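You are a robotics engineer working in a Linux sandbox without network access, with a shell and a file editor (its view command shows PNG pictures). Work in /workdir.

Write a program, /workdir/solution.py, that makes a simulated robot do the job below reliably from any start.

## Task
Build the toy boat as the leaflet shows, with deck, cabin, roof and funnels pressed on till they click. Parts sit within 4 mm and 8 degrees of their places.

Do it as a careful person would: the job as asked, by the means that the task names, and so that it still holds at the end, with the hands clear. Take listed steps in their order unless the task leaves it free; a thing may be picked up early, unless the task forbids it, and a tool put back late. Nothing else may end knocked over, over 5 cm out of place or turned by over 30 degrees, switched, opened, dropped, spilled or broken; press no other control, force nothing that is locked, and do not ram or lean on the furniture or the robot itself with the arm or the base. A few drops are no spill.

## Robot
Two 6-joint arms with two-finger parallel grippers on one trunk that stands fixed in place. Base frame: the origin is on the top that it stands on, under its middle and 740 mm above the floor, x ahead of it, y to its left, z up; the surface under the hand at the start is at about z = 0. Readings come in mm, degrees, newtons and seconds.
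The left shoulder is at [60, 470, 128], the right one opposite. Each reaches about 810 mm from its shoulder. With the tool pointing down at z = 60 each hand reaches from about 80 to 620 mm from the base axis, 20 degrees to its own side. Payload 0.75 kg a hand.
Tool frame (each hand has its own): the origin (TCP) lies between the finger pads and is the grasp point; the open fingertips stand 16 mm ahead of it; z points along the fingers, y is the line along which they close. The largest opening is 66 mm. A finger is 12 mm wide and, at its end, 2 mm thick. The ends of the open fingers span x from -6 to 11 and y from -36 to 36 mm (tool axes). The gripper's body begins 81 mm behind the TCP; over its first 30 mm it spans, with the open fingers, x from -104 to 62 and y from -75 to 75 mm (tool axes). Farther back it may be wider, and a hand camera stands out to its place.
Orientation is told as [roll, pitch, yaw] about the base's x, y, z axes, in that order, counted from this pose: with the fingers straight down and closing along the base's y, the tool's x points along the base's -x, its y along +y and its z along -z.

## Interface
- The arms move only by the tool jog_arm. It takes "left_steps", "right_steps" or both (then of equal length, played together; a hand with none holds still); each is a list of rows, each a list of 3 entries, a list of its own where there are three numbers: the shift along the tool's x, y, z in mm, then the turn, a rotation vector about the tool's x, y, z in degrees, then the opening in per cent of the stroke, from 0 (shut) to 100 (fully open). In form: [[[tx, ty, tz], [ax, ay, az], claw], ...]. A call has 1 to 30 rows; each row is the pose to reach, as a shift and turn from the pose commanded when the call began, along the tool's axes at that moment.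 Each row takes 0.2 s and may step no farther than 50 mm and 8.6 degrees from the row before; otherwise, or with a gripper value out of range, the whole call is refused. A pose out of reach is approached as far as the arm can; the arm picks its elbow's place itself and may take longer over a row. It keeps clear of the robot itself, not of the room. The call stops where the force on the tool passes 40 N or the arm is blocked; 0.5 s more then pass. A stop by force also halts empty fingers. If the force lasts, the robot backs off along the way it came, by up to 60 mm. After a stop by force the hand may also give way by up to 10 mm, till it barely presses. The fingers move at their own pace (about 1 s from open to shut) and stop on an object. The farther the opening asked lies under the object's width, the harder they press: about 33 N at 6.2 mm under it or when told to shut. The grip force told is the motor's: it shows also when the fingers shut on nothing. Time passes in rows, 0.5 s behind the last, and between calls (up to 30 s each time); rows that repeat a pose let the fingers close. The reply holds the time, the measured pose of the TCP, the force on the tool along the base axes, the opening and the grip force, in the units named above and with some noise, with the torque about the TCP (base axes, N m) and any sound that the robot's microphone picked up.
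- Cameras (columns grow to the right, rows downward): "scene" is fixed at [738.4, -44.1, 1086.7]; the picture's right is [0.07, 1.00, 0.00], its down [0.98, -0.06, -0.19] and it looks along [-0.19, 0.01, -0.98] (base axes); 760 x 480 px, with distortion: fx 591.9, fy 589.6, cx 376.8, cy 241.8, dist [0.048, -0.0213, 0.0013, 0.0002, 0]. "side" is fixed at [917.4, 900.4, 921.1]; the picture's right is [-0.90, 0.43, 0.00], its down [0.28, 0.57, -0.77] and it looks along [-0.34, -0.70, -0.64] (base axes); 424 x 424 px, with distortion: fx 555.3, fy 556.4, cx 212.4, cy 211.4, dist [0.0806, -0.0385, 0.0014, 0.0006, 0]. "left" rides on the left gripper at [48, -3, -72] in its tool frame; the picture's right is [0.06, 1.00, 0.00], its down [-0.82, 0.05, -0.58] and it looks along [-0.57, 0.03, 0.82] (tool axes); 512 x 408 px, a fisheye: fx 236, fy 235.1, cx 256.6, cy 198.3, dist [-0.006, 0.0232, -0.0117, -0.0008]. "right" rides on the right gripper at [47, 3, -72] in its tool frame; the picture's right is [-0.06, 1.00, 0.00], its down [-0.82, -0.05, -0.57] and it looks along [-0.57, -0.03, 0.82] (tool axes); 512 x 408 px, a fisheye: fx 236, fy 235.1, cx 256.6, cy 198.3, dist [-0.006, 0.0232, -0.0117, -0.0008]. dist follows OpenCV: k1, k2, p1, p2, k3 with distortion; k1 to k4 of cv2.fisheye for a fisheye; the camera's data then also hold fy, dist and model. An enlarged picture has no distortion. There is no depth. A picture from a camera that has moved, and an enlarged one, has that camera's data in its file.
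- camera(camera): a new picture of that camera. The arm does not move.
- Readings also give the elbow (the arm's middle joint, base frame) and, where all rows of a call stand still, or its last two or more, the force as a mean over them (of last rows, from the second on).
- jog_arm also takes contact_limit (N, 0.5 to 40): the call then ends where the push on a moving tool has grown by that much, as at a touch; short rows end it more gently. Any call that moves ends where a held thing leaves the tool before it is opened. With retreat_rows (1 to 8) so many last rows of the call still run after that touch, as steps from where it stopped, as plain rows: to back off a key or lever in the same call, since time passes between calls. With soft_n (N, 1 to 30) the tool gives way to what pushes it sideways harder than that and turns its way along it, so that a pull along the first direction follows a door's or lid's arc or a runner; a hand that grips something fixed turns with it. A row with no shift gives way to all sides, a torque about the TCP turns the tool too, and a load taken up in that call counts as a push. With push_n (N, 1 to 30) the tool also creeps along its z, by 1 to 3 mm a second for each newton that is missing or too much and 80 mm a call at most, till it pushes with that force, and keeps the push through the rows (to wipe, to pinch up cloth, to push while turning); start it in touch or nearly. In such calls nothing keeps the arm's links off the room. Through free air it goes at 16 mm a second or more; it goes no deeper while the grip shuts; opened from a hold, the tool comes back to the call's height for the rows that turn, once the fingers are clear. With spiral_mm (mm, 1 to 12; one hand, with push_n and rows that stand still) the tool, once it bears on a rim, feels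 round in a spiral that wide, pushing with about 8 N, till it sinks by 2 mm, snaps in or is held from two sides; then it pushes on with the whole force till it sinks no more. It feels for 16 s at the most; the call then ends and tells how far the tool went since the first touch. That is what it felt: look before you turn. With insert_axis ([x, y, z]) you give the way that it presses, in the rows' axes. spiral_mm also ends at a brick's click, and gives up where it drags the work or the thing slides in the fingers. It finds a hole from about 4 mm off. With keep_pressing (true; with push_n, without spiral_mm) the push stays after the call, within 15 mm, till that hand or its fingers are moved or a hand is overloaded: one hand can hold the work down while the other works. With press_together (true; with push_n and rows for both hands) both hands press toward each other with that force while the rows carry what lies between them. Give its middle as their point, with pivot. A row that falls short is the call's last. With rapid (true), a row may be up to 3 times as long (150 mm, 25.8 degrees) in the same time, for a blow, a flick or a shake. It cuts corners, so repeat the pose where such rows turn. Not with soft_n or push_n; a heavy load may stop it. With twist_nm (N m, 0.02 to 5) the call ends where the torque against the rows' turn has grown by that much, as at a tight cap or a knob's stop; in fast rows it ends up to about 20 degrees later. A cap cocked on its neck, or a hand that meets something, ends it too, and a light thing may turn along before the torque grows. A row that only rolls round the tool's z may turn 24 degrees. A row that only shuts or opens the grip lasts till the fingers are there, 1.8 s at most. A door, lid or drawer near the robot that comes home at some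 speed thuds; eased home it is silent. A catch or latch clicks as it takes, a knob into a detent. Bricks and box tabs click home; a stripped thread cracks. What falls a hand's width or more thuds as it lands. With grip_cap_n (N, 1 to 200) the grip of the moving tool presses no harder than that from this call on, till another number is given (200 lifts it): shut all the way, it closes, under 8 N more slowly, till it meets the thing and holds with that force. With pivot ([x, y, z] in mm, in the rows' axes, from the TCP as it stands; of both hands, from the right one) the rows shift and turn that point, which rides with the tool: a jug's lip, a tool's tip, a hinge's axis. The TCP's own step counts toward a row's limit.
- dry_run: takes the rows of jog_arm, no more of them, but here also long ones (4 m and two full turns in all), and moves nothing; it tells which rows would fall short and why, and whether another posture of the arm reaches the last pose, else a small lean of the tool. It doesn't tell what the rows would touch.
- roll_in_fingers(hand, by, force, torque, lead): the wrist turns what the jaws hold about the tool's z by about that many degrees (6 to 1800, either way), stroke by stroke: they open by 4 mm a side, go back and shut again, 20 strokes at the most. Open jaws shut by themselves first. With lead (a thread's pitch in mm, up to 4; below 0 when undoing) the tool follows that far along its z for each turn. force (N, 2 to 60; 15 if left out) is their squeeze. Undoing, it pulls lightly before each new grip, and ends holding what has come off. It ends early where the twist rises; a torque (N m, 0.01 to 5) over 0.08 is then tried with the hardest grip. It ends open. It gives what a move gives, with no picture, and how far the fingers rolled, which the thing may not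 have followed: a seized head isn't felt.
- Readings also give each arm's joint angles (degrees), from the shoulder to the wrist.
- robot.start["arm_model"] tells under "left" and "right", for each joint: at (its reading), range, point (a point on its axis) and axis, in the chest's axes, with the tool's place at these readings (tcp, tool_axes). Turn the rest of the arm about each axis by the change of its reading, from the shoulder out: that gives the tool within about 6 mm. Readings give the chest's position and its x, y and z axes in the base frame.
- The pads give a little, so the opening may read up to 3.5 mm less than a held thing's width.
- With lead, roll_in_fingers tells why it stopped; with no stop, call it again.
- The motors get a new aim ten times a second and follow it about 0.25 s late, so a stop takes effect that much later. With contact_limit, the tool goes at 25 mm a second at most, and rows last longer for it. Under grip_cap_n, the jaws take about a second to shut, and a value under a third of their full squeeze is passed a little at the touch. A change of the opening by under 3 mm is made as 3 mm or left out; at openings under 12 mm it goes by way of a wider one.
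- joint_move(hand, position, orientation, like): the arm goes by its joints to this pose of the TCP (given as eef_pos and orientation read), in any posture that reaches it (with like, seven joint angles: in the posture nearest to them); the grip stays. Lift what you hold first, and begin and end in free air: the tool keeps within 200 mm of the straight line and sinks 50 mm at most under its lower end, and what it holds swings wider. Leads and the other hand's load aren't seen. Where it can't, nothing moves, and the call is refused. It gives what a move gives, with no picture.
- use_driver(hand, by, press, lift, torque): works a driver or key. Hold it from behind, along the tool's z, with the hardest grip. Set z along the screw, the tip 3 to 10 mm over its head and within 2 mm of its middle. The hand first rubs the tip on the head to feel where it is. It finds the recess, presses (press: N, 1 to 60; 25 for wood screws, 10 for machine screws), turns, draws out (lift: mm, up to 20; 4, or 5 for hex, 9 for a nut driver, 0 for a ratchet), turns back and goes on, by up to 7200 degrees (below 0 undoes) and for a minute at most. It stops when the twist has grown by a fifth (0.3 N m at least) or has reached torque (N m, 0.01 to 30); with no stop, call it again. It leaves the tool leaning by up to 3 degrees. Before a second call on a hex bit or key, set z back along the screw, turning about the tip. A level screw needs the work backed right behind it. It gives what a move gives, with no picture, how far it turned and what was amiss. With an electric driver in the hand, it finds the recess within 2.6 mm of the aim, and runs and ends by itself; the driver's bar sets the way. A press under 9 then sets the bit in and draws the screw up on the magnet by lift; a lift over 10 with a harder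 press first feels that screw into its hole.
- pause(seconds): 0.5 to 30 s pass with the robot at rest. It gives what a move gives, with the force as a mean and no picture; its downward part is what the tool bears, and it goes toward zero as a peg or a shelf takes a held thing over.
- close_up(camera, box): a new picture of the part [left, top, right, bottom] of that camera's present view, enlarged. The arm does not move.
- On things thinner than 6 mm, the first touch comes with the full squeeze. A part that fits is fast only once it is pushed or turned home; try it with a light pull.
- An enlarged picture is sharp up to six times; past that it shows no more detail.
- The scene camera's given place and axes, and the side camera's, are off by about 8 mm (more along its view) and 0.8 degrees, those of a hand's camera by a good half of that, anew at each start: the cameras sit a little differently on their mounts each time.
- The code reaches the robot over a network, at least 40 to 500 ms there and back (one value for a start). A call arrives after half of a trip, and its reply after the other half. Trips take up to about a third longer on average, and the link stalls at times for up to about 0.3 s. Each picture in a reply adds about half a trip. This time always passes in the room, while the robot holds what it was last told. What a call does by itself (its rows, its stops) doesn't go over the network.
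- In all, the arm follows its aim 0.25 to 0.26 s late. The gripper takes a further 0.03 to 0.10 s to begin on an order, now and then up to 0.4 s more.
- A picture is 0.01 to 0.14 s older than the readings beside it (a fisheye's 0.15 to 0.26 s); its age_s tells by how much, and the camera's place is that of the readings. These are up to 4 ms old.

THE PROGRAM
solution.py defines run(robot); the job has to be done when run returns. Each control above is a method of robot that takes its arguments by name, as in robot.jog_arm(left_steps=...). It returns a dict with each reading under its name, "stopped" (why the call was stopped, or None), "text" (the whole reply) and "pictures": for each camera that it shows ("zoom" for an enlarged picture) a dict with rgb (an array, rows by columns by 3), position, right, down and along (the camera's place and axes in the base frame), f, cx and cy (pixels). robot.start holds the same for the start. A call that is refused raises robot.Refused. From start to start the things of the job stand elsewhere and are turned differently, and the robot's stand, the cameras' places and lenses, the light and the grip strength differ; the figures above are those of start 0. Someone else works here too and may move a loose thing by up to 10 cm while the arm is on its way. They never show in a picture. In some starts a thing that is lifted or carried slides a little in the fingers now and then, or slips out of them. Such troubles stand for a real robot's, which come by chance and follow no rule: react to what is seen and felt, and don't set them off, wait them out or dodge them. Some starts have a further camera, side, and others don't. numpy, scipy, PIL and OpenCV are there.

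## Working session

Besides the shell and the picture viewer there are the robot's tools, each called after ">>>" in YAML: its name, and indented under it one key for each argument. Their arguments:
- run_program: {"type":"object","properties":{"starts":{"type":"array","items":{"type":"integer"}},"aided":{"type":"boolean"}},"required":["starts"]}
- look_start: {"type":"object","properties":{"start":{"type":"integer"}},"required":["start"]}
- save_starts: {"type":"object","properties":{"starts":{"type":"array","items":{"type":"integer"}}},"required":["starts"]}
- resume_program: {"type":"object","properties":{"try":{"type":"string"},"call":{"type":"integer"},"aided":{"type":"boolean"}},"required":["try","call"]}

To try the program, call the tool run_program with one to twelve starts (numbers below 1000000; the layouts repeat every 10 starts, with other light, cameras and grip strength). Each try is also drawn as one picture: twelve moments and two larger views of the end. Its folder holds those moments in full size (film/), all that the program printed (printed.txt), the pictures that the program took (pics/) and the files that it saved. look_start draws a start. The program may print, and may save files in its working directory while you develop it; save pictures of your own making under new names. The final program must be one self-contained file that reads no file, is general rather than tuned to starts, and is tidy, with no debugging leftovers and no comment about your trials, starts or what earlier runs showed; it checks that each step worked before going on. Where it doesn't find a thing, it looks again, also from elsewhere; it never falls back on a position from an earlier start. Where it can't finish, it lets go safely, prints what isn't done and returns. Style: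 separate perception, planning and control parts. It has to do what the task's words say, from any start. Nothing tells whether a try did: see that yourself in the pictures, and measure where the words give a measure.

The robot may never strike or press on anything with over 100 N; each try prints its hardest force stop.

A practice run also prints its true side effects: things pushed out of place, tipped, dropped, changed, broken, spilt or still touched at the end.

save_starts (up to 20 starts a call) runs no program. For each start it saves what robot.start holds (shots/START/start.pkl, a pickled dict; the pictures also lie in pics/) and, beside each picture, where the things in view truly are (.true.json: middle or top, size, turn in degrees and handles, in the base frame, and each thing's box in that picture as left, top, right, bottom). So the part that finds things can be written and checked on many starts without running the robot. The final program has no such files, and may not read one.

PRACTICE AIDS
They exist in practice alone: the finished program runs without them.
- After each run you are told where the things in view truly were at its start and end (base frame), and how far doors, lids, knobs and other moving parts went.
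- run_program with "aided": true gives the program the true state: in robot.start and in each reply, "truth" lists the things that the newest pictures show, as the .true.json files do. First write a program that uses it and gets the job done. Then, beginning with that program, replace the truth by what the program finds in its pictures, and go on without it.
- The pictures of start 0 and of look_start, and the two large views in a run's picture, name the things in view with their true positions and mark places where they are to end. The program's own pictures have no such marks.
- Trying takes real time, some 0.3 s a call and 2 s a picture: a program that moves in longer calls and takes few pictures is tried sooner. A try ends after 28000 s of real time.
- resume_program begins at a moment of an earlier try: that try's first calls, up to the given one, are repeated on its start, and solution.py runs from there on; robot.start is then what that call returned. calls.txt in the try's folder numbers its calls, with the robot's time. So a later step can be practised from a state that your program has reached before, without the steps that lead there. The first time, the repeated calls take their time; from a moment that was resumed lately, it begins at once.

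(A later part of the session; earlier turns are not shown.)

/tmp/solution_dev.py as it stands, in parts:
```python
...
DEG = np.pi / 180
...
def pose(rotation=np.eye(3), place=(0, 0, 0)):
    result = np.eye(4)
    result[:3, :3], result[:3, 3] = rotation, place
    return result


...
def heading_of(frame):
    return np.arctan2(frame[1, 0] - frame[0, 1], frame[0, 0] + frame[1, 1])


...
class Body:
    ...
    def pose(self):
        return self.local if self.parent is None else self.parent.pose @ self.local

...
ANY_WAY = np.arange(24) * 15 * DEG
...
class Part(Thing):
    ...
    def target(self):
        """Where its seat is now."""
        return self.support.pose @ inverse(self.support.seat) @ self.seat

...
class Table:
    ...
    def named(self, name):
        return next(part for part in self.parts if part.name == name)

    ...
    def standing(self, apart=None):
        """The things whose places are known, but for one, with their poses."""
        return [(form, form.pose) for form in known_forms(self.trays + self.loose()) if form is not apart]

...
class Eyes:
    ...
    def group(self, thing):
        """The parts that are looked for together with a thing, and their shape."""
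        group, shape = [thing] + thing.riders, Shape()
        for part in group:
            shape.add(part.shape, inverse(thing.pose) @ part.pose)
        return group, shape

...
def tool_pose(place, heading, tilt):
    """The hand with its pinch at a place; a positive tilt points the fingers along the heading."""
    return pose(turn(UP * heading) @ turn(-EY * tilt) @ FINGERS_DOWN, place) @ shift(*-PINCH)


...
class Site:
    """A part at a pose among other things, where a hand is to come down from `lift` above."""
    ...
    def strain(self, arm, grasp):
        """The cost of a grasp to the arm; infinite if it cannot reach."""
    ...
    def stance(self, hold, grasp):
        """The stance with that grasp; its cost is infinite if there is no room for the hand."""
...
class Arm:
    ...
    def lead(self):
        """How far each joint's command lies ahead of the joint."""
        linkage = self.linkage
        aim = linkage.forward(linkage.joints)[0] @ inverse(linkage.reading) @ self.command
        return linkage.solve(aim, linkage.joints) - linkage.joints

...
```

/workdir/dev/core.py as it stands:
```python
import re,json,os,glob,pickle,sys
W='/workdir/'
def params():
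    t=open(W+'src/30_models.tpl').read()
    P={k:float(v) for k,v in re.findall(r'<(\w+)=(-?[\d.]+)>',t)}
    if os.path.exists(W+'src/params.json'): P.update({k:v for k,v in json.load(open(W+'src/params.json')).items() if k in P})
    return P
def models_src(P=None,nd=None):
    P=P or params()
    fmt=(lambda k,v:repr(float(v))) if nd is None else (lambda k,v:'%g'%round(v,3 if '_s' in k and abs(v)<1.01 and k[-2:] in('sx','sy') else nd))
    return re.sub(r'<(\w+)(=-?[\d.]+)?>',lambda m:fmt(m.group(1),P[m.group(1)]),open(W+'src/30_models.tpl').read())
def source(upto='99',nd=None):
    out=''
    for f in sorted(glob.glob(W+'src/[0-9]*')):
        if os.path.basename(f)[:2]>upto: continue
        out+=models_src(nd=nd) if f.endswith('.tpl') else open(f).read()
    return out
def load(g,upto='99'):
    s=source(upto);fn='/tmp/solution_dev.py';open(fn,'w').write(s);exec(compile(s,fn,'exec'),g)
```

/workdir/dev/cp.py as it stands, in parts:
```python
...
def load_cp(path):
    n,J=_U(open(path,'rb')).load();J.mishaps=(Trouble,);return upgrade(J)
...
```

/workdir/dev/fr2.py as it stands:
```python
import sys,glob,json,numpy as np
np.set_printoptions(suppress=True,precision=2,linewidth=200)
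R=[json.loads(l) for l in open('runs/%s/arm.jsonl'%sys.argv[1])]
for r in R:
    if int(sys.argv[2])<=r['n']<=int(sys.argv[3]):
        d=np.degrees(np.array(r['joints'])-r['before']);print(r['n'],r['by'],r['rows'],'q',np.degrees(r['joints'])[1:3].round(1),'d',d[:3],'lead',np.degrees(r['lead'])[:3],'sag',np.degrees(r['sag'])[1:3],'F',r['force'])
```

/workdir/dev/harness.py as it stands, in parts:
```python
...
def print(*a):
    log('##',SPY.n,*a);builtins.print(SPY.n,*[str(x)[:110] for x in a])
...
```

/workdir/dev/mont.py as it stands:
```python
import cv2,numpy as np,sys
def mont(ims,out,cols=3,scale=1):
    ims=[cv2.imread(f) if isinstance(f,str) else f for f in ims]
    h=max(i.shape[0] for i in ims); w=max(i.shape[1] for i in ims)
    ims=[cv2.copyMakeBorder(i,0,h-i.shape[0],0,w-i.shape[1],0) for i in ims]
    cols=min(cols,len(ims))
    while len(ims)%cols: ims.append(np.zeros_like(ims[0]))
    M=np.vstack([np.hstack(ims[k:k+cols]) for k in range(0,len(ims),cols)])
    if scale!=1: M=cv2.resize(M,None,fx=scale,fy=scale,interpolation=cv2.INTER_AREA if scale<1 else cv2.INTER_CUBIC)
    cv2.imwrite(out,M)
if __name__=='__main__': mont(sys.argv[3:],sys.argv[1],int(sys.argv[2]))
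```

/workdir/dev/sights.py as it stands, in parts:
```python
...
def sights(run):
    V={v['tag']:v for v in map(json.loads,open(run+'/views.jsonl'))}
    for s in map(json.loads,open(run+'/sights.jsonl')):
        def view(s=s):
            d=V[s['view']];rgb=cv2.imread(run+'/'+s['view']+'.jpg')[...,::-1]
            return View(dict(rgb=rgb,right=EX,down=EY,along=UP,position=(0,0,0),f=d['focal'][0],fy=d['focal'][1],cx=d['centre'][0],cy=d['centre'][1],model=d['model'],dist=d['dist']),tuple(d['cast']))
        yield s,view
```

```bash
cd /workdir; cat > dev/fr3.py <<'E'
import sys,glob,json,numpy as np
np.set_printoptions(suppress=True,precision=2,linewidth=200)
for f in sorted(glob.glob('runs/031*/arm.jsonl')+glob.glob('runs/030*/arm.jsonl')):
    R=[json.loads(l) for l in open(f)];out=f[5:16]
    for side in('right','left'):
        for j in(1,2):
            A=np.array([(np.degrees(r['joints'][j]-r['before'][j]),np.degrees(r['lead'][j]),r['rows']) for r in R if r['side']==side and r['by']=='follow' and r['rows']<9 and not r['adrift']])
            up,dn=A[A[:,0]<-.4,1],A[A[:,0]>.4,1]
            out+=' | %s%d sag %.2f fr %.2f (%.2f %.2f)'%(side[0],j,(np.median(up)+np.median(dn))/2,(np.median(dn)-np.median(up))/2,1.48*np.median(abs(up-np.median(up))),1.48*np.median(abs(dn-np.median(dn))))
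    print(out)
E
python dev/fr3.py
```

```text
030_start39 | r1 sag -1.24 fr 1.07 (0.36 0.24) | r2 sag -0.56 fr 0.44 (0.40 0.27) | l1 sag -1.44 fr 1.25 (0.25 0.18) | l2 sag -0.58 fr 0.51 (0.22 0.20)
030_start40 | r1 sag -1.31 fr 1.22 (0.39 0.16) | r2 sag -0.62 fr 0.45 (0.40 0.18) | l1 sag -1.42 fr 1.12 (0.34 0.13) | l2 sag -0.40 fr 0.54 (0.33 0.19)
030_start41 | r1 sag -1.51 fr 1.29 (0.40 0.11) | r2 sag -0.42 fr 0.40 (0.21 0.16) | l1 sag -1.30 fr 1.13 (0.30 0.16) | l2 sag -0.60 fr 0.52 (0.23 0.22)
030_start42 | r1 sag -1.42 fr 1.26 (0.34 0.20) | r2 sag -0.52 fr 0.33 (0.28 0.20) | l1 sag -1.50 fr 1.32 (0.17 0.08) | l2 sag -0.32 fr 0.49 (0.20 0.18)
031_start43 | r1 sag -1.55 fr 1.22 (0.47 0.22) | r2 sag -0.29 fr 0.42 (0.34 0.30) | l1 sag -1.30 fr 1.11 (0.23 0.22) | l2 sag -0.67 fr 0.51 (0.34 0.24)
031_start44 | r1 sag -1.39 fr 1.12 (0.39 0.20) | r2 sag -0.36 fr 0.41 (0.30 0.27) | l1 sag -1.42 fr 1.12 (0.25 0.11) | l2 sag -0.35 fr 0.43 (0.23 0.21)
031_start45 | r1 sag -1.42 fr 1.20 (0.36 0.20) | r2 sag -0.45 fr 0.47 (0.36 0.33) | l1 sag -1.46 fr 1.17 (0.30 0.18) | l2 sag -0.45 fr 0.41 (0.33 0.30)
031_start46 | r1 sag -1.41 fr 1.10 (0.47 0.15) | r2 sag -0.56 fr 0.46 (0.30 0.23) | l1 sag -1.35 fr 1.09 (0.22 0.15) | l2 sag -0.43 fr 0.49 (0.20 0.29)
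031_start47 | r1 sag -1.39 fr 1.26 (0.43 0.24) | r2 sag -0.47 fr 0.38 (0.26 0.27) | l1 sag -1.42 fr 1.24 (0.24 0.13) | l2 sag -0.45 fr 0.43 (0.19 0.19)
031_start48 | r1 sag -1.40 fr 1.10 (0.33 0.15) | r2 sag -0.30 fr 0.45 (0.45 0.19) | l1 sag -1.34 fr 1.18 (0.23 0.15) | l2 sag -0.54 fr 0.50 (0.34 0.14)
031_start49 | r1 sag -1.32 fr 1.19 (0.44 0.20) | r2 sag -0.46 fr 0.45 (0.34 0.33) | l1 sag -1.38 fr 1.25 (0.22 0.25) | l2 sag -0.58 fr 0.47 (0.20 0.21)
031_start50 | r1 sag -1.44 fr 1.16 (0.47 0.23) | r2 sag -0.30 fr 0.43 (0.28 0.28) | l1 sag -1.39 fr 1.10 (0.16 0.11) | l2 sag -0.46 fr 0.51 (0.34 0.21)
031_start51 | r1 sag -1.49 fr 1.31 (0.32 0.17) | r2 sag -0.34 fr 0.36 (0.24 0.31) | l1 sag -1.44 fr 1.22 (0.26 0.13) | l2 sag -0.46 fr 0.46 (0.24 0.19)Traceback (most recent call last):
  File "/workdir/dev/fr3.py", line 8, in <module>
    up,dn=A[A[:,0]<-.4,1],A[A[:,0]>.4,1]
            ~^^^^^
IndexError: too many indices for array: array is 1-dimensional, but 2 were indexed
```

```bash
cd /workdir; cat > dev/fr4.py <<'E'
import sys,glob,json,numpy as np
np.set_printoptions(suppress=True,precision=2,linewidth=200)
A=[]
for k,f in enumerate(sorted(glob.glob('runs/031*/arm.jsonl')+glob.glob('runs/030*/arm.jsonl')+glob.glob('runs/026*/arm.jsonl'))):
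    for r in map(json.loads,open(f)):
        if r['by'] in('follow','dip') and not r['adrift'] and abs(r['force'][2])<6:
            q=np.degrees(r['joints']);A.append(np.r_[k,r['side']=='left',r['rows'],r['by']=='dip',q,q-np.degrees(r['before']),np.degrees(r['lead']),np.degrees(r['sag'])])
A=np.array(A);q,d,lead,sag=A[:,4:10],A[:,10:16],A[:,16:22],A[:,22:28]
short=A[:,2]<9
for j in(1,2):
  print('joint',j)
  for lo in range(0,60,8):
    s=(q[:,1]>=lo)&(q[:,1]<lo+8)
    row='sh %d'%lo
    for name,m in(('neg',short&(d[:,j]<-.4)),('pos',short&(d[:,j]>.4)&(A[:,3]==0)),('dip',(A[:,3]==1)&(d[:,j]>.3))):
        v=lead[s&m,j]
        if len(v)>5: row+=' | %s n%d %.2f +-%.2f'%(name,len(v),np.median(v),1.48*np.median(abs(v-np.median(v))))
    print(row,' sag est %.2f'%np.median(sag[s,j]) if s.any() else '')
E
python dev/fr4.py
```

```text
joint 1
sh 0 | neg n69 -1.86 +-0.16 | pos n70 0.04 +-0.19  sag est -1.32
sh 8 | neg n68 -2.13 +-0.15 | pos n117 -0.06 +-0.12  sag est -1.29
sh 16 | neg n92 -2.28 +-0.17 | pos n201 -0.15 +-0.13  sag est -1.32
sh 24 | neg n260 -2.54 +-0.17 | pos n221 -0.22 +-0.14 | dip n50 -0.13 +-0.27  sag est -1.32
sh 32 | neg n383 -2.65 +-0.23 | pos n309 -0.29 +-0.17 | dip n152 -0.23 +-0.17  sag est -1.35
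sh 40 | neg n215 -2.82 +-0.31 | pos n319 -0.34 +-0.17 | dip n91 -0.23 +-0.16  sag est -1.46
sh 48 | neg n22 -2.96 +-0.29 | pos n66 -0.35 +-0.24 | dip n8 -0.27 +-0.24  sag est -1.47
sh 56 
joint 2
sh 0 | neg n72 -0.81 +-0.21 | pos n64 0.01 +-0.23  sag est -0.47
sh 8 | neg n70 -0.79 +-0.20 | pos n90 0.04 +-0.24  sag est -0.46
sh 16 | neg n101 -0.90 +-0.23 | pos n168 0.01 +-0.20  sag est -0.47
sh 24 | neg n299 -0.96 +-0.27 | pos n233 -0.01 +-0.23  sag est -0.48
sh 32 | neg n432 -0.90 +-0.32 | pos n405 -0.01 +-0.27 | dip n6 -0.64 +-0.06  sag est -0.44
sh 40 | neg n301 -0.84 +-0.43 | pos n364 -0.01 +-0.34 | dip n9 -0.67 +-0.28  sag est -0.46
sh 48 | neg n43 -0.79 +-0.59 | pos n45 -0.04 +-0.35  sag est -0.46
sh 56 
```

```bash
cd /workdir; cat > dev/ins2.py <<'E'
import sys,glob,re,numpy as np,collections
rows=[]
for pat in sys.argv[1:]:
  for f in sorted(glob.glob('runs/'+pat+'*/log.txt')):
    for l in open(f):
        m=re.match(r'\s+\d+ (hover|dip) (.*?) \[(.*?)\] \[(.*?)\] F \[(.*?)\]',l)
        if m and 'weight' in m.group(2):
            v=np.array((m.group(3)+' '+m.group(5)).split(),float)
            if m.group(1)=='hover': h=v
            else: rows.append((v[2],v[5],v[0],v[1],h[2],m.group(2)[0]))
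rows.sort();print(' '.join('%s z%.1f F%.0f (%.1f %.1f);'%(r[5],r[0],r[1],r[2],r[3]) for r in rows))
E
python dev/ins2.py 03
```

```text
f z-0.4 F2 (0.7 -0.9); f z0.3 F-1 (-0.8 3.5); a z1.0 F-0 (0.4 -1.3); f z1.4 F-1 (0.6 -0.5); f z1.4 F-0 (-0.5 1.4); a z1.7 F-0 (0.2 2.1); f z1.7 F1 (-0.4 0.5); f z1.8 F1 (-0.3 -0.8); a z2.0 F0 (-0.3 -0.8); a z2.1 F-0 (-0.1 2.8); a z2.4 F0 (0.7 -1.9); f z2.6 F0 (-0.3 1.5); f z2.7 F-0 (-0.1 0.9); f z3.2 F1 (-0.1 -0.0); a z3.6 F1 (-1.0 1.6); a z3.7 F-1 (-0.2 -0.3); a z3.8 F1 (-0.7 -0.8); a z3.9 F1 (-0.0 -1.1); f z3.9 F1 (-0.1 0.4); a z4.0 F-0 (-0.1 1.7); a z4.0 F-0 (0.2 -0.7); a z4.0 F0 (-0.4 1.1); a z4.1 F0 (-0.8 0.9); f z4.1 F1 (0.4 0.5); a z4.2 F-0 (0.1 -1.6); f z4.3 F1 (0.4 -0.5); f z4.3 F1 (-0.2 0.8); f z4.4 F0 (-0.4 -0.6); a z4.6 F1 (0.3 -0.2); a z4.7 F-2 (0.2 -1.8); f z4.7 F0 (0.5 -0.9); f z4.8 F-0 (0.1 -0.2); f z4.8 F1 (0.1 -0.1); f z4.8 F1 (0.5 0.4); a z5.0 F-1 (-0.4 0.9); a z5.0 F-1 (0.4 -0.4); a z5.0 F0 (-0.4 -0.2); a z5.2 F1 (-0.5 -0.9); a z5.3 F1 (0.5 1.2); a z5.5 F1 (-0.0 0.8); a z5.5 F1 (0.6 0.0); a z5.7 F1 (-0.0 -0.7); a z5.7 F1 (0.3 -0.1); a z5.7 F2 (-0.6 0.9); f z5.8 F3 (-1.1 -0.5); f z5.8 F5 (-1.1 0.5); f z5.9 F0 (0.4 -0.1); a z5.9 F4 (0.4 0.2); a z5.9 F5 (-0.6 1.9); a z5.9 F6 (-0.5 -0.3); a z6.0 F1 (-0.2 -0.6); f z6.0 F1 (-0.6 -0.7); a z6.0 F3 (0.1 0.0); a z6.0 F3 (0.3 -0.8); a z6.0 F4 (1.5 0.2); a z6.0 F5 (0.8 -0.1); a z6.0 F5 (-0.6 1.0); a z6.1 F4 (0.5 0.9); f z6.1 F7 (-0.7 0.9); a z6.2 F3 (0.3 -1.0); a z6.2 F5 (0.1 -2.8); a z6.3 F0 (-0.1 -0.3); a z6.3 F1 (0.0 -0.6); a z6.3 F4 (0.6 1.2); a z6.3 F4 (0.4 0.1); a z6.3 F6 (1.3 -0.0); a z6.4 F2 (0.5 0.1); a z6.4 F3 (0.7 0.6); a z6.4 F6 (-0.6 -0.5); f z6.5 F4 (-1.4 0.7); a z6.6 F4 (-0.7 0.6); a z6.6 F4 (0.4 0.6); a z6.6 F6 (-0.8 0.3); a z6.7 F3 (0.1 0.8); a z6.7 F4 (0.1 -3.6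); a z6.7 F8 (1.2 -1.1); f z6.8 F5 (0.2 -1.0); a z7.0 F4 (-1.0 -1.1); a z7.1 F1 (-0.5 -0.9); a z7.1 F5 (-1.1 1.0); a z7.1 F7 (-0.0 1.6); a z7.2 F6 (-1.1 2.3); f z7.3 F4 (0.1 -0.8); a z7.3 F6 (-0.1 -0.5); a z7.5 F5 (-0.6 1.0); a z7.6 F3 (0.4 -2.4); a z8.5 F5 (-0.0 0.7); f z8.5 F8 (0.0 -0.8); f z8.7 F6 (0.5 -1.3);
```

```bash
cd /workdir; cat dev/t_fall.py; cat dev/cp.py; cat dev/upgrade.py dev/sub.py
```

```text
"""planner alone, with a part that falls over: python dev/t_fall.py seed0 seed1 [name]"""
_n=__name__;__name__='x';exec(open('/workdir/dev/t_mover.py').read())
def take(self,arm,part,st):
    if part.home is None: part.home=part.pose
    a=part.pose@st.grasp
    EV.append('%s:%s'%(arm.side[0],part.name[:12])+('(t%.0f s%.0f c%.0f)'%(np.arctan2(a[:3,2]@np.cross(a[:3,1],UP),-a[2,2])/DEG,swing_of(arm.linkage,a)[1]/DEG,st.cost) if FELL else ''));arm.hold=st.hold;arm.held=self.world.put(part,arm.hand,inverse(st.grasp),spread(1,1))
    if part is VICTIM and not FELL:
        T=self.table;f=part.forms[1+RNG.integers(len(part.forms)-1)];src=part.home[:2,3];dst=part.target()[:2,3]
        for _ in range(500):
            xy=src+RNG.uniform(0,.6)**2*(dst-src)+RNG.normal(0,35,2);fr=upright((*xy,0),RNG.uniform(-np.pi,np.pi));pts=carry(fr,f.cloud())
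            g=T.ground(pts)
            if g.min()!=g.max() or pts[:,0].min()<325 or pts[:,0].max()>700: continue
            if any(2>np.max(np.abs(q[:,:2])-(110,135),axis=1).min() and np.max(np.abs(q[:,:2])-(110,135),axis=1).max()>-6 for q in (carry(inverse(t.pose),pts) for t in T.trays)): continue
            if any(gap(f,fr,o,o.pose)<3 for o in T.loose() if o is not part): continue
            break
        fr[2,3]=g[0]-f.foot;arm.held=None;self.world.attach(part,None);part.known=False;f.known=True;self.world.put(f,None,fr,spread(1,1))
        FELL.append('%s w%d %s h%d'%(f.name,f.holds[0].width,xy.round(),heading_of(fr)/DEG));EV[:]=[];raise Trouble('fell')
def set_down(self,arm,goal,st):
    part,arm.held=arm.held,None;a=goal@inverse(part.local);self.world.put(part,None,goal,spread(1,1));EV[-1]+='>%d,%d'%tuple(goal[:2,3])+'(s%.0f m%.0f c%.0f)'%(swing_of(arm.linkage,a)[1]/DEG,arm_margin(arm.linkage,a),st.cost)
    if lean_of(goal)>1:
        own=goal@part.righted();part.known=False;part=part.part;part.known=True;self.world.put(part,None,upright((*own[:2,3],self.table.ground(own[:2,3])),heading_of(own) if part.period else RNG.uniform(-3,3)),spread(1,1));EV[-1]+='^'
def seat(self,arm,st):
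    part,arm.held=arm.held,None;a=part.target()@inverse(part.local);self.world.put(part,part.support,inverse(part.support.seat)@part.seat,spread(1,1));self.table.mark(part,True)
    if part is VICTIM: EV[-1]+='=(s%.0f m%.0f c%.0f)'%(swing_of(arm.linkage,a)[1]/DEG,arm_margin(arm.linkage,a),st.cost);raise StopIteration
Hands.take,Hands.set_down,Hands.seat=take,set_down,seat
Job.take_stock=lambda s:None
CACHE={}
def trial(seed,name):
    global EV,FELL,VICTIM,RNG
    RNG=np.random.default_rng(seed);lay=seed%10;name=name or RNG.choice(['aft weight','fore weight','aft funnel','fore funnel','captain','mast'])
    if (lay,name) not in CACHE:
        for f in sorted(glob.glob(RUNS[lay]+'/cp_*'),key=lambda f:int(f.split('_')[-1][:-4])):
            n,J=_U(open(f,'rb')).load();w=[p for p in J.table.parts if not p.seated][1:]
            if w and w[0].name==name and w[0].known and (J.berthed or np.linalg.norm(J.table.hull.pose[:2,3]-BERTH[:2,3])<12): CACHE[lay,name]=f;break
        else: return False
    J=load_cp(CACHE[lay,name]);EV=[];FELL=[];VICTIM=J.table.named(name);out=io.StringIO();t=time.time()
    try:
        with contextlib.redirect_stdout(out): J.build()
    except StopIteration: pass
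    print(seed,'ok  ' if VICTIM.seated else 'FAIL',*FELL,*EV,'T%d'%(out.getvalue().count('Trouble')-1),set(l[9:26] for l in out.getvalue().split('\n')[1:-1]) or '','%.0fs'%(time.time()-t),flush=True)
    return not VICTIM.seated
if _n=='__main__':
    a,b=map(int,sys.argv[1:3]);print('bad',sum(trial(s,(sys.argv[3:]+[None])[0]) for s in range(a,b)),'of',b-a)
"""load a checkpoint into the present sources"""
import sys,pickle,time,json,glob,os
sys.path.insert(0,'/workdir/dev')
import core
core.load(globals(),'99')
np.set_printoptions(suppress=True,precision=1,linewidth=200)
class _U(pickle.Unpickler):
    def persistent_load(s,n): return None if n=='robot' else globals()[n]
def load_cp(path):
    n,J=_U(open(path,'rb')).load();J.mishaps=(Trouble,);return upgrade(J)
def describe(arm,frame,grasp,merit=0):
    a=frame@grasp;h=np.arctan2(-a[0,1],a[1,1])/DEG
    return '%s t%d h%d m%.0f'%(arm.side[0],np.arctan2(a[:3,2]@np.cross(a[:3,1],UP),-a[2,2])/DEG,h,merit)

exec(open('/workdir/dev/upgrade.py').read())
def upgrade(J):
    for c in J.eyes.fixed+[a.camera for a in J.arms]: c.__dict__.setdefault('balanced',False)
    for t in J.table.trays: t.__dict__.setdefault('forms',[t])
    for p,q in zip(J.table.parts,make_kit()):
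        if 'forms' not in p.__dict__:
            p.forms=[p]+q.forms[1:]
            for f in p.forms[1:]: f.part=p
        for k in('holds','handles','stands','snug','depth','handy','faced'): setattr(p,k,getattr(q,k))
        for k,v in q.__dict__.items(): p.__dict__.setdefault(k,v)
        for f,g in zip(p.forms[1:],q.forms[1:]):
            for k in('holds','handles','shape','own','lean','handy','foot'): setattr(f,k,getattr(g,k))
    for p in J.table.parts:
        if p.seated: J.table.mark(p,True)
    for a in J.arms: a.hold=a.held and a.held.holds[0]
    for k,v in Table().__dict__.items(): J.table.__dict__.setdefault(k,v)
    return J
def sub(path,old,new):
    path='/workdir/src/'+path
    s=open(path).read();assert s.count(old)==1,(path,old,s.count(old));open(path,'w').write(s.replace(old,new))
```

```bash
cd /workdir; cp -r src /tmp/src_033; cat > dev/q7.py <<'E'
exec(open('/workdir/dev/cp.py').read())
f=sorted(glob.glob('runs/031_start47/cp_*'),key=lambda f:int(f.split('_')[-1][:-4]))[-2]
J=load_cp(f);m=J.table.named('mast');print(m.seated,J.table.hull.pose[:3,3],heading_of(J.table.hull.pose)/DEG)
site=Site(m,m.target(),J.table.standing(m),m.depth+20)
for arm in J.arms:
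    print(arm.side,' '.join('%4d'%((h+heading_of(m.target()))/DEG%360) for h in ANY_WAY))
    for tilt in (-80,-70,-60,-55,-50,-45,45,50,60,70):
        row=[]
        for h in ANY_WAY:
            g=tool_pose(m.holds[0].pinch,h,tilt*DEG);s=site.strain(arm,g);c=site.stance(m.holds[0],g).cost
            row.append('   r' if s==np.inf else '   c' if c==np.inf else '%4d'%(s+c))
        print('%5d'%tilt,' '.join(row))
E
OMP_NUM_THREADS=1 python dev/q7.py
```

```text
False [397.4 -28.8  -0.2] 124.13936574515742
right  123  138  153  168  183  198  213  228  243  258  273  288  303  318  333  348    3   18   33   48   63   78   93  108
  -80    r    r    r    r    r    r    r    r    r    r    r    c    c    c    r    r    r    r    r    r    r    r    r    r
  -70    r    r    r    r    r    r    r    r    r    r    c    c    c    c    r    r    r    r    r    r    r    r    r    r
  -60    r    r    r    r    r    r    r    r    r    r    c    c    c    c    r    r    r    r    r    r    r    r    r    r
  -55    r    r    r    r    r    r    r    r    r    r    c    c    c    c    r    r    r    r    r    r    r    r    r    r
  -50    r    r    r    r    r    r    r    r    r    r    c    c    c    r    r    r    r    r    r    r    r    r    r    r
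  -45    r    r    r    r    r    r    r    r    r    r    c    c    c    r    r    r    r    r    r    r    r    r    r    r
   45    c    r    r    r    r    r    r    r    r    r    r    r    r    r    r    r    r    r    r    c   12    c    c    c
   50    c    r    r    r    r    r    r    r    r    r    r    r    r    r    r    r    r    r    r    r    c    c    c    c
   60    c    c    r    r    r    r    r    r    r    r    r    r    r    r    r    r    r    r    r    r    r    c    c    c
   70    c    c    r    r    r    r    r    r    r    r    r    r    r    r    r    r    r    r    r    r    r    r    c    c
left  123  138  153  168  183  198  213  228  243  258  273  288  303  318  333  348    3   18   33   48   63   78   93  108
  -80    r    r    r    r    r    r    r    r    r    r    r    r    r    r    r    r    r    r    r    r    c    c    r    r
  -70    r    r    r    r    r    r    r    r    r    r    r    r    r    r    r    r    r    r    r   48   39   39    r    r
  -60    r    r    r    r    r    r    r    r    r    r    r    r    r    r    r    r    r    r    r   23   18   19   23    r
  -55    r    r    r    r    r    r    r    r    r    r    r    r    r    r    r    r    r    r    r   16   13   14   15    r
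  -50    r    r    r    r    r    r    r    r    r    r    r    r    r    r    r    r    r    r    r   10    9    9   10    r
  -45    r    r    r    r    r    r    r    r    r    r    r    r    r    r    r    r    r    r    r    5    4    4    5    r
   45    r    r    r    r    r    r    r    5    3    2    1    5    c    r    r    r    r    r    r    r    r    r    r    r
   50    r    r    r    r    r    r    r   10    8    7    6   17    r    r    r    r    r    r    r    r    r    r    r    r
   60    r    r    r    r    r    r    r   22   18   17   16    r    r    r    r    r    r    r    r    r    r    r    r    r
   70    r    r    r    r    r    r    r   37   28   27   43    r    r    r    r    r    r    r    r    r    r    r    r    r
```

```bash
cd /workdir; awk '/@@ drop .* roof/{f=1} /after roof/{print;exit} f' runs/032_start52/log.txt | grep -v "trim" | cut -c1-140 | head -75
```

```text
@@ drop 521 roof straight [476.3 118.9  41.7] lean 0
## 523 Trouble: the roof has slipped
     see 528 scene white buoy m0.72 c0.20 s1.00 [-0.7 -0.9 -0.5] [-0.  -1.5  0.1]
     see 529 scene white buoy m0.72 c0.18 s1.00 [ 1.9 -1.2  0.8] [ 0.3 -0.3  0. ]
   found 529 scene roof m0.89 c1.00 [468.5 110.1   3.9] h99 lean0
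== checkpoint call 529 t 938.7 real 858 cpu 99
## 529 Trouble: no arm can take the roof to the boat where it stands
     see 531 scene white buoy m0.73 c0.21 s1.00 [-0.7 -1.  -0.5] [ 0.  -1.4  0.1]
     see 532 scene white buoy m0.71 c0.17 s1.00 [ 1.9 -1.2  0.9] [ 0.8 -0.5  0. ]
== checkpoint call 532 t 938.7 real 862 cpu 100
-- take 532 roof [468.5 110.1   3.9] right t34 h38 cost21 open15
     see 535 right roof m0.72 c0.81 s0.98 [ 0.3 -2.6  3.2] [1.  5.3 3.4]
     see 537 right roof m0.16 c-0.00 s0.89 [ 1.5 -1.4  2.8] [ 0.2 -0.3 -1.1]
     see 537 right roof wide m0.79 c0.52 s0.73 [ 2.1 -3.1 14.8] [-0.9  0.3 -1.9]
     see 539 right roof m0.05 c-0.01 s0.68 [-0.   0.  -0.1] [0.1 0.  0. ]
     see 539 right roof wide m0.48 c0.25 s0.97 [ -5.4   7.5 -22.1] [ 0.1  5.7 -1.5]
## 539 Trouble: the roof is not where it was
     see 544 scene white buoy m0.73 c0.21 s1.00 [-0.7 -1.  -0.5] [-0.1 -1.5  0. ]
     see 545 scene white buoy m0.72 c0.18 s1.00 [ 1.8 -1.2  0.7] [ 0.7 -0.5  0.1]
   found 545 scene roof m0.90 c1.00 [468.3 109.9   3.9] h99 lean0
== checkpoint call 545 t 966.5 real 883 cpu 104
-- take 545 roof [468.3 109.9   3.9] right t34 h38 cost21 open15
     see 548 right roof m0.71 c0.80 s0.97 [ 0.5 -2.6  3.1] [1.  5.2 3.6]
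     see 550 right roof m0.07 c-0.01 s0.92 [ 0.1  0.2 -0.4] [-0.1  0.5  0.3]
     see 550 right roof wide m0.80 c0.49 s0.62 [ 3.3 -4.7 19.7] [-1.3 -0.1 -1.9]
     see 552 right roof m0.04 c-0.00 s0.69 [-0.   0.6 -0.6] [-0.   0.2  0.2]
     see 552 right roof wide m0.20 c0.34 s0.94 [ -7.9  14.9 -16. ] [-0.3  0.5  1.9]
## 552 Trouble: the roof is not where it was
     see 557 scene white buoy m0.72 c0.21 s1.00 [-0.7 -1.  -0.4] [-0.  -1.5  0. ]
     see 558 scene white buoy m0.72 c0.18 s1.00 [ 1.8 -1.1  0.8] [ 0.8 -0.4  0.1]
   found 558 scene roof m0.90 c1.00 [467.9 109.9   3.9] h99 lean0
== checkpoint call 558 t 992.1 real 905 cpu 107
-- take 558 roof [467.9 109.9   3.9] right t34 h38 cost21 open15
     see 561 right roof m0.69 c0.81 s0.98 [ 0.  -2.8  3.6] [1.  5.3 3.4]
     see 563 right roof m0.81 c0.57 s0.90 [ 1.2 -0.2  0. ] [ 0.5  1.5 -1.6]
     see 565 right roof m0.37 c0.30 s0.69 [-1.1  2.5 -1.5] [-0.7  0.5 -0.2]
     see 565 right roof wide m0.79 c0.48 s0.71 [-1.4  1.7 -5.2] [ 0.5  0.6 -0. ]
## 572 Trouble: the roof is not where it was
     see 577 scene white buoy m0.72 c0.21 s1.00 [-0.8 -1.  -0.4] [-0.1 -1.4  0. ]
     see 578 scene white buoy m0.72 c0.17 s1.00 [ 1.8 -1.2  0.9] [ 0.7 -0.6  0.1]
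   found 578 scene roof m0.90 c1.00 [467.3 108.3   3.9] h98 lean0
== checkpoint call 578 t 1029.5 real 933 cpu 111
-- take 578 roof [467.3 108.3   3.9] right t34 h53 cost24 open15
     see 581 right roof m0.87 c0.74 s0.95 [-1.5 -1.5  5.3] [1.  6.5 1.4]
     see 583 right roof m0.09 c-0.00 s0.97 [ 0.3  1.  -0.7] [-0.1 -0.7  0. ]
     see 583 right roof wide m0.81 c0.53 s0.50 [ 6.6 -9.4 29.2] [-4.  -3.1 -0.6]
     see 585 right roof m0.03 c-0.01 s0.72 [-0.2 -0.4  0.1] [ 0.1 -0.1  0.1]
     see 585 right roof wide m0.81 c0.68 s0.94 [ -4.9   8.1 -20.2] [1.7 0.3 1.3]
## 592 Trouble: the roof is not where it was
     see 597 scene white buoy m0.75 c0.22 s1.00 [-0.7 -0.8 -0.5] [-0.1 -1.4  0. ]
     see 598 scene white buoy m0.72 c0.17 s1.00 [ 1.9 -0.8  0.7] [ 0.6 -0.5  0. ]
   found 598 scene roof m0.88 c1.00 [470.8 103.2   3.9] h98 lean0
== checkpoint call 598 t 1064.4 real 960 cpu 114
-- take 598 roof [470.8 103.2   3.9] right t34 h53 cost25 open15
     see 601 right roof m0.86 c0.77 s0.97 [-1.7 -2.1  5.6] [1.1 6.9 1.3]
     see 603 right roof m0.07 c-0.01 s0.94 [-0.6 -0.2  0. ] [ 0.3 -0.2 -0.1]
     see 603 right roof wide m0.62 c0.42 s0.59 [ 5.  -8.  23.4] [-1.4  2.3  1.2]
     see 605 right roof m0.04 c-0.01 s0.67 [0.2 0.1 0.1] [ 0.   0.  -0.2]
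     see 605 right roof wide m0.82 c0.67 s0.88 [ -1.1   5.1 -21.4] [ 0.8 -1.6 -0.8]
## 612 Trouble: the roof is not where it was
     see 617 scene white buoy m0.77 c0.22 s1.00 [-0.7 -0.7 -0.5] [-0.2 -1.5  0. ]
     see 618 scene white buoy m0.74 c0.17 s1.00 [ 2.  -0.6  0.7] [ 0.8 -0.5  0. ]
   found 618 scene roof m0.86 c1.00 [477.  115.9   3.9] h101 lean0
== checkpoint call 618 t 1100.0 real 989 cpu 118
     see 620 scene white buoy m0.75 c0.22 s1.00 [-0.7 -0.6 -0.4] [-0.1 -1.4  0. ]
     see 621 scene white buoy m0.72 c0.17 s1.00 [ 2.  -0.7  1. ] [ 0.6 -0.4  0. ]
== checkpoint call 621 t 1100.0 real 994 cpu 119
-- take 621 roof [477.  115.9   3.9] left t30 h-79 cost4 open64
     see 624 left roof m0.85 c0.85 s1.00 [ 1.  -3.8  4.6] [1.4 5.9 1. ]
     see 626 left roof m0.86 c0.75 s0.98 [ 0.2  0.1 -0.1] [ 0.1  0.2 -0. ]
     see 628 left roof m0.88 c0.77 s0.97 [ 0.2 -0.   0. ] [-0.1  0.  -0. ]
   held 49.1
     see 635 left roof m0.83 c0.70 s0.96 [ 1.3  0.1 -0.6] [ 0.2 -0.4 -0. ]
     see 635 left hull m0.75 c0.57 s0.12 [-0.4 -3.7  0.3] [ 0.5  0.2 -0.2]
     see 635 left cabin m0.88 c0.15 s0.28 [-0.  -0.5 -0.1] [-0.   0.1 -0.1]
```

```bash
cd /workdir; cd runs/032_start52; python ../../dev/mont.py ../../v/a.jpg 3 fit_0535.jpg fit_0537.jpg fit_0539.jpg fit_0581.jpg fit_0583.jpg fit_0624.jpg; python - <<'E'
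import json
for l in open('truth.jsonl'):
    n,t,c,T=json.loads(l)
    if 523<n<630:
        for t in T:
            if t['name']=='cabin roof' and c=='scene': print(n,t);break
E
```

```text
527 {'name': 'cabin roof', 'centre': [472.0, 111.0, 20.0], 'yaw': 101.0, 'tilt': 7, 'foot_top_z': [4.0, 36.0]}
528 {'name': 'cabin roof', 'centre': [472.0, 111.0, 20.0], 'yaw': 101.0, 'tilt': 7, 'foot_top_z': [4.0, 36.0]}
529 {'name': 'cabin roof', 'centre': [472.0, 111.0, 20.0], 'yaw': 101.0, 'tilt': 7, 'foot_top_z': [4.0, 36.0]}
530 {'name': 'cabin roof', 'centre': [472.0, 111.0, 20.0], 'yaw': 101.0, 'tilt': 7, 'foot_top_z': [4.0, 36.0]}
531 {'name': 'cabin roof', 'centre': [472.0, 111.0, 20.0], 'yaw': 101.0, 'tilt': 7, 'foot_top_z': [4.0, 36.0]}
532 {'name': 'cabin roof', 'centre': [472.0, 111.0, 20.0], 'yaw': 101.0, 'tilt': 7, 'foot_top_z': [4.0, 36.0]}
543 {'name': 'cabin roof', 'centre': [472.0, 111.0, 20.0], 'yaw': 101.0, 'tilt': 7, 'foot_top_z': [4.0, 36.0]}
544 {'name': 'cabin roof', 'centre': [472.0, 111.0, 20.0], 'yaw': 101.0, 'tilt': 7, 'foot_top_z': [4.0, 36.0]}
545 {'name': 'cabin roof', 'centre': [472.0, 111.0, 20.0], 'yaw': 101.0, 'tilt': 7, 'foot_top_z': [4.0, 36.0]}
556 {'name': 'cabin roof', 'centre': [472.0, 111.0, 20.0], 'yaw': 101.0, 'tilt': 7, 'foot_top_z': [4.0, 36.0]}
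557 {'name': 'cabin roof', 'centre': [472.0, 111.0, 20.0], 'yaw': 101.0, 'tilt': 7, 'foot_top_z': [4.0, 36.0]}
558 {'name': 'cabin roof', 'centre': [472.0, 111.0, 20.0], 'yaw': 101.0, 'tilt': 7, 'foot_top_z': [4.0, 36.0]}
576 {'name': 'cabin roof', 'centre': [472.0, 110.0, 20.0], 'yaw': 100.0, 'tilt': 7, 'foot_top_z': [4.0, 37.0]}
577 {'name': 'cabin roof', 'centre': [472.0, 110.0, 20.0], 'yaw': 100.0, 'tilt': 7, 'foot_top_z': [4.0, 37.0]}
578 {'name': 'cabin roof', 'centre': [472.0, 110.0, 20.0], 'yaw': 100.0, 'tilt': 7, 'foot_top_z': [4.0, 37.0]}
596 {'name': 'cabin roof', 'centre': [475.0, 105.0, 21.0], 'yaw': 100.0, 'tilt': 8, 'foot_top_z': [4.0, 37.0]}
597 {'name': 'cabin roof', 'centre': [475.0, 105.0, 21.0], 'yaw': 100.0, 'tilt': 8, 'foot_top_z': [4.0, 37.0]}
598 {'name': 'cabin roof', 'centre': [475.0, 105.0, 21.0], 'yaw': 100.0, 'tilt': 8, 'foot_top_z': [4.0, 37.0]}
616 {'name': 'cabin roof', 'centre': [481.0, 119.0, 20.0], 'yaw': 102.0, 'tilt': 6, 'foot_top_z': [4.0, 35.0]}
617 {'name': 'cabin roof', 'centre': [481.0, 119.0, 20.0], 'yaw': 102.0, 'tilt': 6, 'foot_top_z': [4.0, 35.0]}
618 {'name': 'cabin roof', 'centre': [481.0, 119.0, 20.0], 'yaw': 102.0, 'tilt': 6, 'foot_top_z': [4.0, 35.0]}
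619 {'name': 'cabin roof', 'centre': [481.0, 119.0, 20.0], 'yaw': 102.0, 'tilt': 6, 'foot_top_z': [4.0, 35.0]}
620 {'name': 'cabin roof', 'centre': [481.0, 119.0, 20.0], 'yaw': 102.0, 'tilt': 6, 'foot_top_z': [4.0, 35.0]}
621 {'name': 'cabin roof', 'centre': [481.0, 119.0, 20.0], 'yaw': 102.0, 'tilt': 6, 'foot_top_z': [4.0, 35.0]}
```

View /workdir/v/a.jpg

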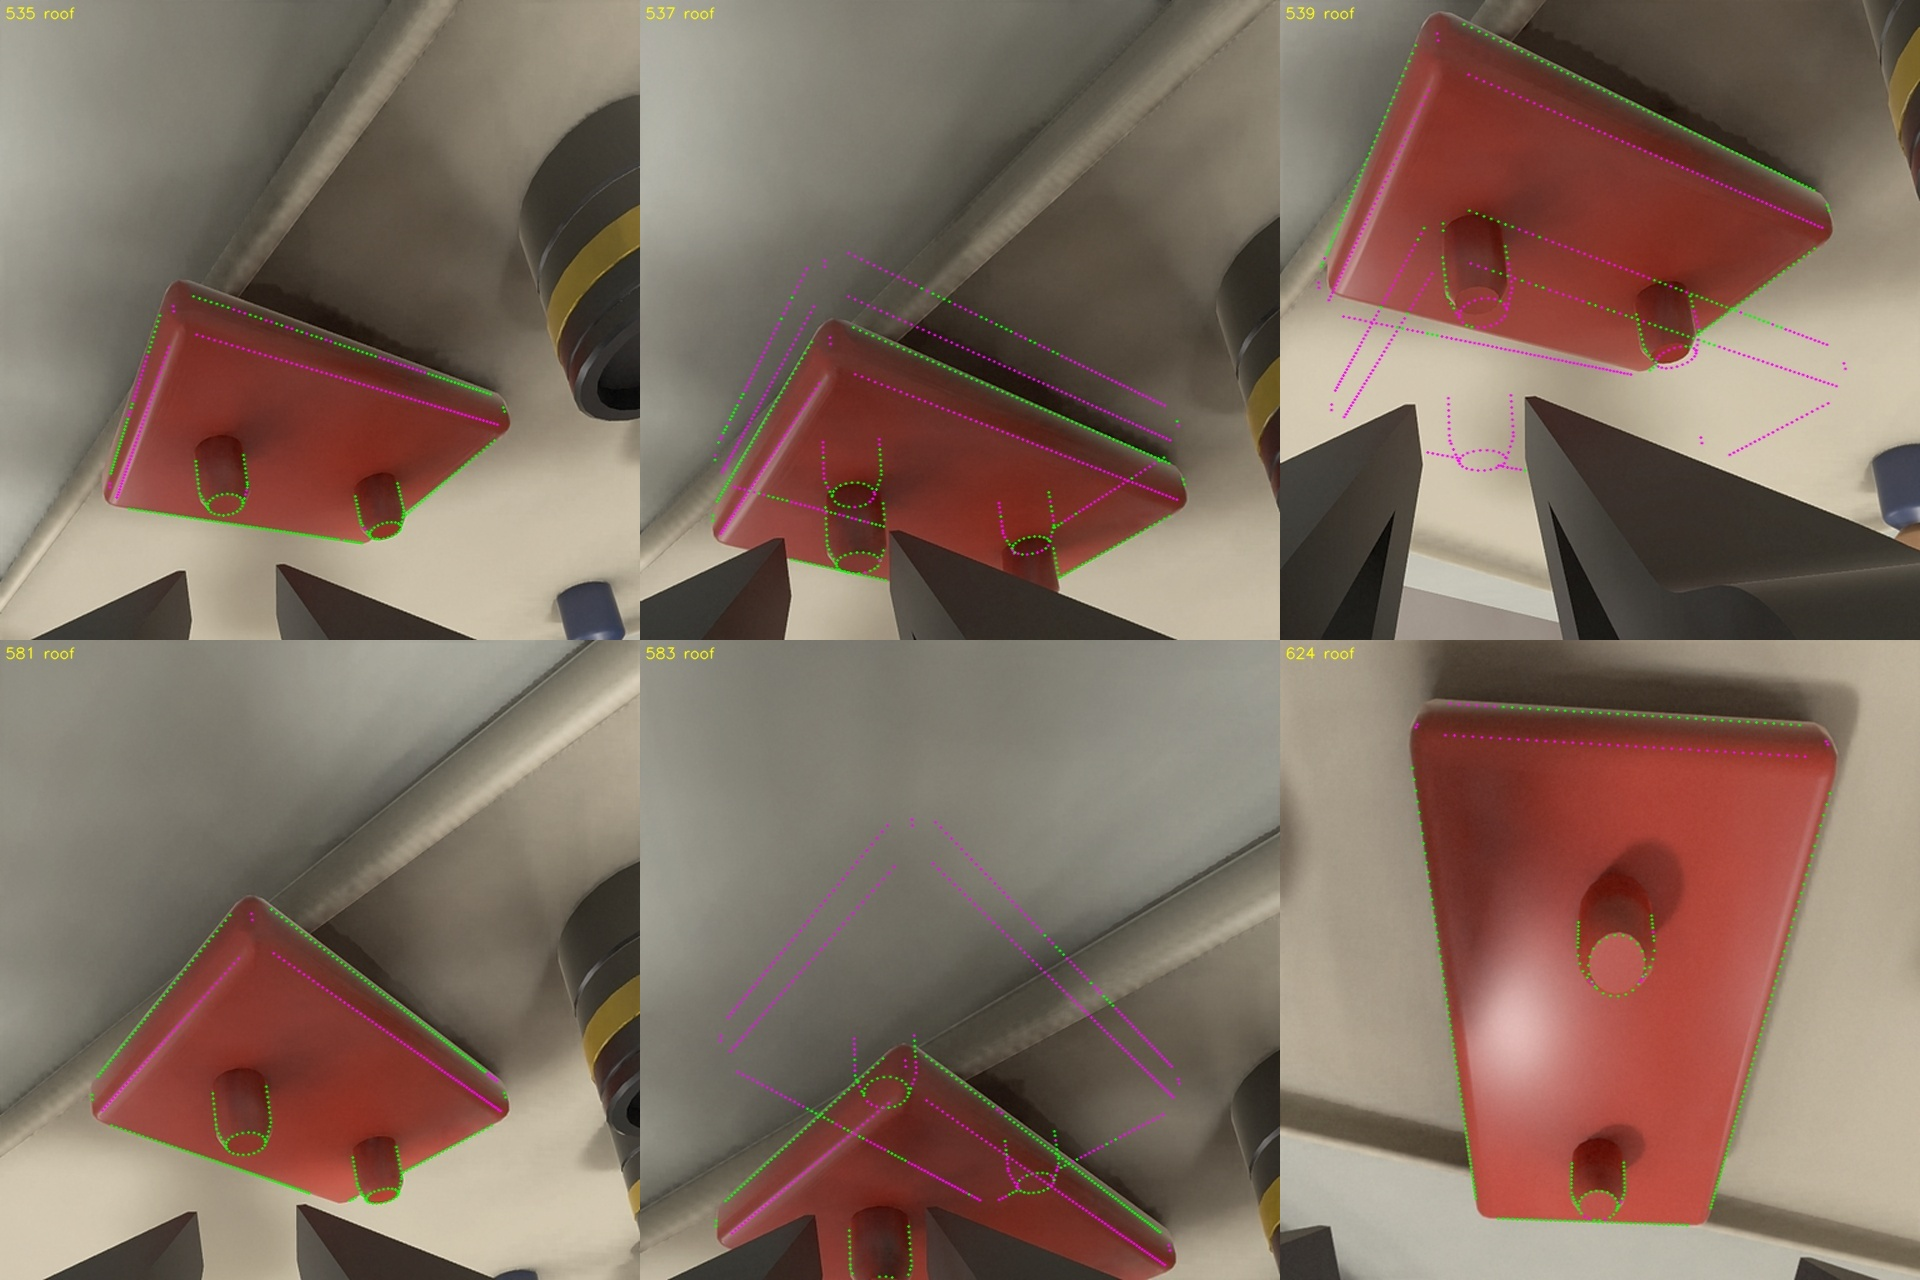

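```bash
cd /workdir; python dev/fr2.py 032_start52 533 540;  python dev/fr2.py 032_start52 579 592 | cut -c1-150; sed -n '533,540p;579,586p' runs/032_start52/calls.txt | tr '\n' ';'; python - <<'E'
import json,numpy as np
np.set_printoptions(suppress=True,precision=1,linewidth=200)
for l in open('runs/032_start52/arm.jsonl'):
    r=json.loads(l)
    if r['n'] in(534,536,538,580,582,584): print(r['n'],np.degrees(r['joints']),np.degrees(r['lead']))
for l in open('runs/032_start52/sights.jsonl'):
    r=json.loads(l)
    if r['n'] in(535,537,539,581,583,585): print(r['n'],np.array(r['campose'])[:3,3],(np.array(r['campose'])@np.array(r['frame']))[:3,3])
E
```

```text
534 follow 33 q [56.  36.4] d [ 71.78  67.55 -71.39] lead [-0.04 -0.84  0.95] sag [-1.41 -0.29] F [0.8, 2.3, 1.5]
536 follow 4 q [65.2 17.8] d [  0.06   9.16 -18.6 ] lead [ 0.08  1.76 -5.39] sag [-1.59 -0.16] F [-3.8, -6.0, 0.2]
538 follow 3 q [68.8 12. ] d [ 0.56  3.63 -5.84] lead [ 0.16 -2.67  2.7 ] sag [-1.27 -0.29] F [0.3, -0.7, -0.2]
540 follow 5 q [66.6 13.1] d [ 0.04 -2.22  1.09] lead [-0.04 -2.33 -1.09] sag [-1.59 -0.16] F [0.3, 1.1, -2.3]
580 follow 33 q [52.8 42.8] d [ 68.88  64.58 -65.09] lead [ 0.1  -0.54  0.  ] sag [-1.6  -0.24] F [0.0, 0.8, 2.5]
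582 follow 4 q [64.4 17.2] d [  0.85  11.67 -25.63] lead [ 0.2  -0.75  0.4 ] sag [-1.6  -0.31] F [-2.7, -5.4, 1.0]
584 follow 4 q [65.3 15.7] d [ 0.6   0.81 -1.41] lead [ 0.17 -1.12 -3.26] sag [-1.68 -0.18] F [1.7, 2.0, -1.6]
586 follow 10 q [66.1 16.1] d [-0.5   0.84  0.36] lead [ 0.01  2.53 -3.68] sag [-1.68 -0.18] F [-6.0, -7.8, 2.0]
587 trim 2 q [67.3 12. ] d [ 0.    1.24 -4.1 ] lead [ 0.02 -2.78  7.87] sag [-1.35 -0.18] F [-1.9, -3.4, 3.5]
588 trim 2 q [68.2 12. ] d [-0.01  0.92  0.  ] lead [ 0.03 -2.11  4.87] sag [-1.35 -0.18] F [-0.7, -0.2, 3.2]
589 trim 2 q [68.9 12. ] d [-0.02  0.61  0.  ] lead [ 0.04 -1.96  3.43] sag [-1.35 -0.18] F [-0.9, -0.7, 2.0]
590 ease 1 q [67.9 13.5] d [ 0.   -0.93  1.48] lead [ 0.02 -0.51 -1.48] sag [-1.35 -0.18] F [-1.6, -1.4, 2.2]
591 grip 1 q [69.1 12. ] d [-0.02  1.18 -1.48] lead [ 0.04 -1.69  0.  ] sag [-1.35 -0.18] F [0.4, 1.1, 4.0]
592 grip 1 q [69. 12.] d [ 0.03 -0.09  0.  ] lead [ 0.01 -1.99  0.79] sag [-1.35 -0.18] F [-0.7, -1.2, 0.5]
533 948.1 s jog_arm;534 952.0 s jog_arm;535 952.2 s close_up;536 954.2 s jog_arm;537 954.4 s close_up;538 956.0 s jog_arm;539 956.2 s close_up;540 958.2 s jog_arm;579 1036.9 s jog_arm;580 1040.8 s jog_arm;581 1041.0 s close_up;582 1042.8 s jog_arm;583 1042.9 s close_up;584 1044.7 s jog_arm;585 1044.9 s close_up;586 1048.0 s jog_arm;534 [ 56.7  56.   36.4 -11.1  52.9  22.8] [-0.  -0.8  0.9 -0.2 -0.9  0.2]
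536 [ 56.8  65.2  17.8 -10.5  65.6  15.8] [ 0.1  1.8 -5.4  0.3  2.4 -0.8]
538 [ 57.3  68.8  12.  -12.1  67.9  17.4] [ 0.2 -2.7  2.7 -0.4 -1.4  0.4]
580 [53.6 52.8 42.8  0.9 47.7  0.9] [ 0.1 -0.5  0.  -0.2 -0.3  0.3]
582 [54.5 64.4 17.2 -2.1 66.2 -0.4] [ 0.2 -0.7  0.4 -0.3 -0.2  0. ]
584 [55.1 65.3 15.7 -4.4 64.8  1.2] [ 0.2 -1.1 -3.3 -0.   1.6  0. ]
535 [404.1  42.6  98.3] [471.  110.7   7.1]
537 [409.4  42.7  99.3] [472.1 112.7   9.9]
537 [409.4  42.7  99.3] [473.6 114.8  21.7]
539 [408.1  46.9  92.1] [473.7 115.1  21.5]
539 [408.1  46.9  92.1] [467.6 106.3   0.2]
581 [418.4  23.7  98.1] [469.  107.    9.2]
583 [422.5  30.4 110. ] [467.9 107.    8.6]
583 [422.5  30.4 110. ] [477.1 118.5  37.4]
585 [424.7  36.8 109.4] [480.  120.   32.6]
585 [424.7  36.8 109.4] [472.9 111.9  12.8]
```

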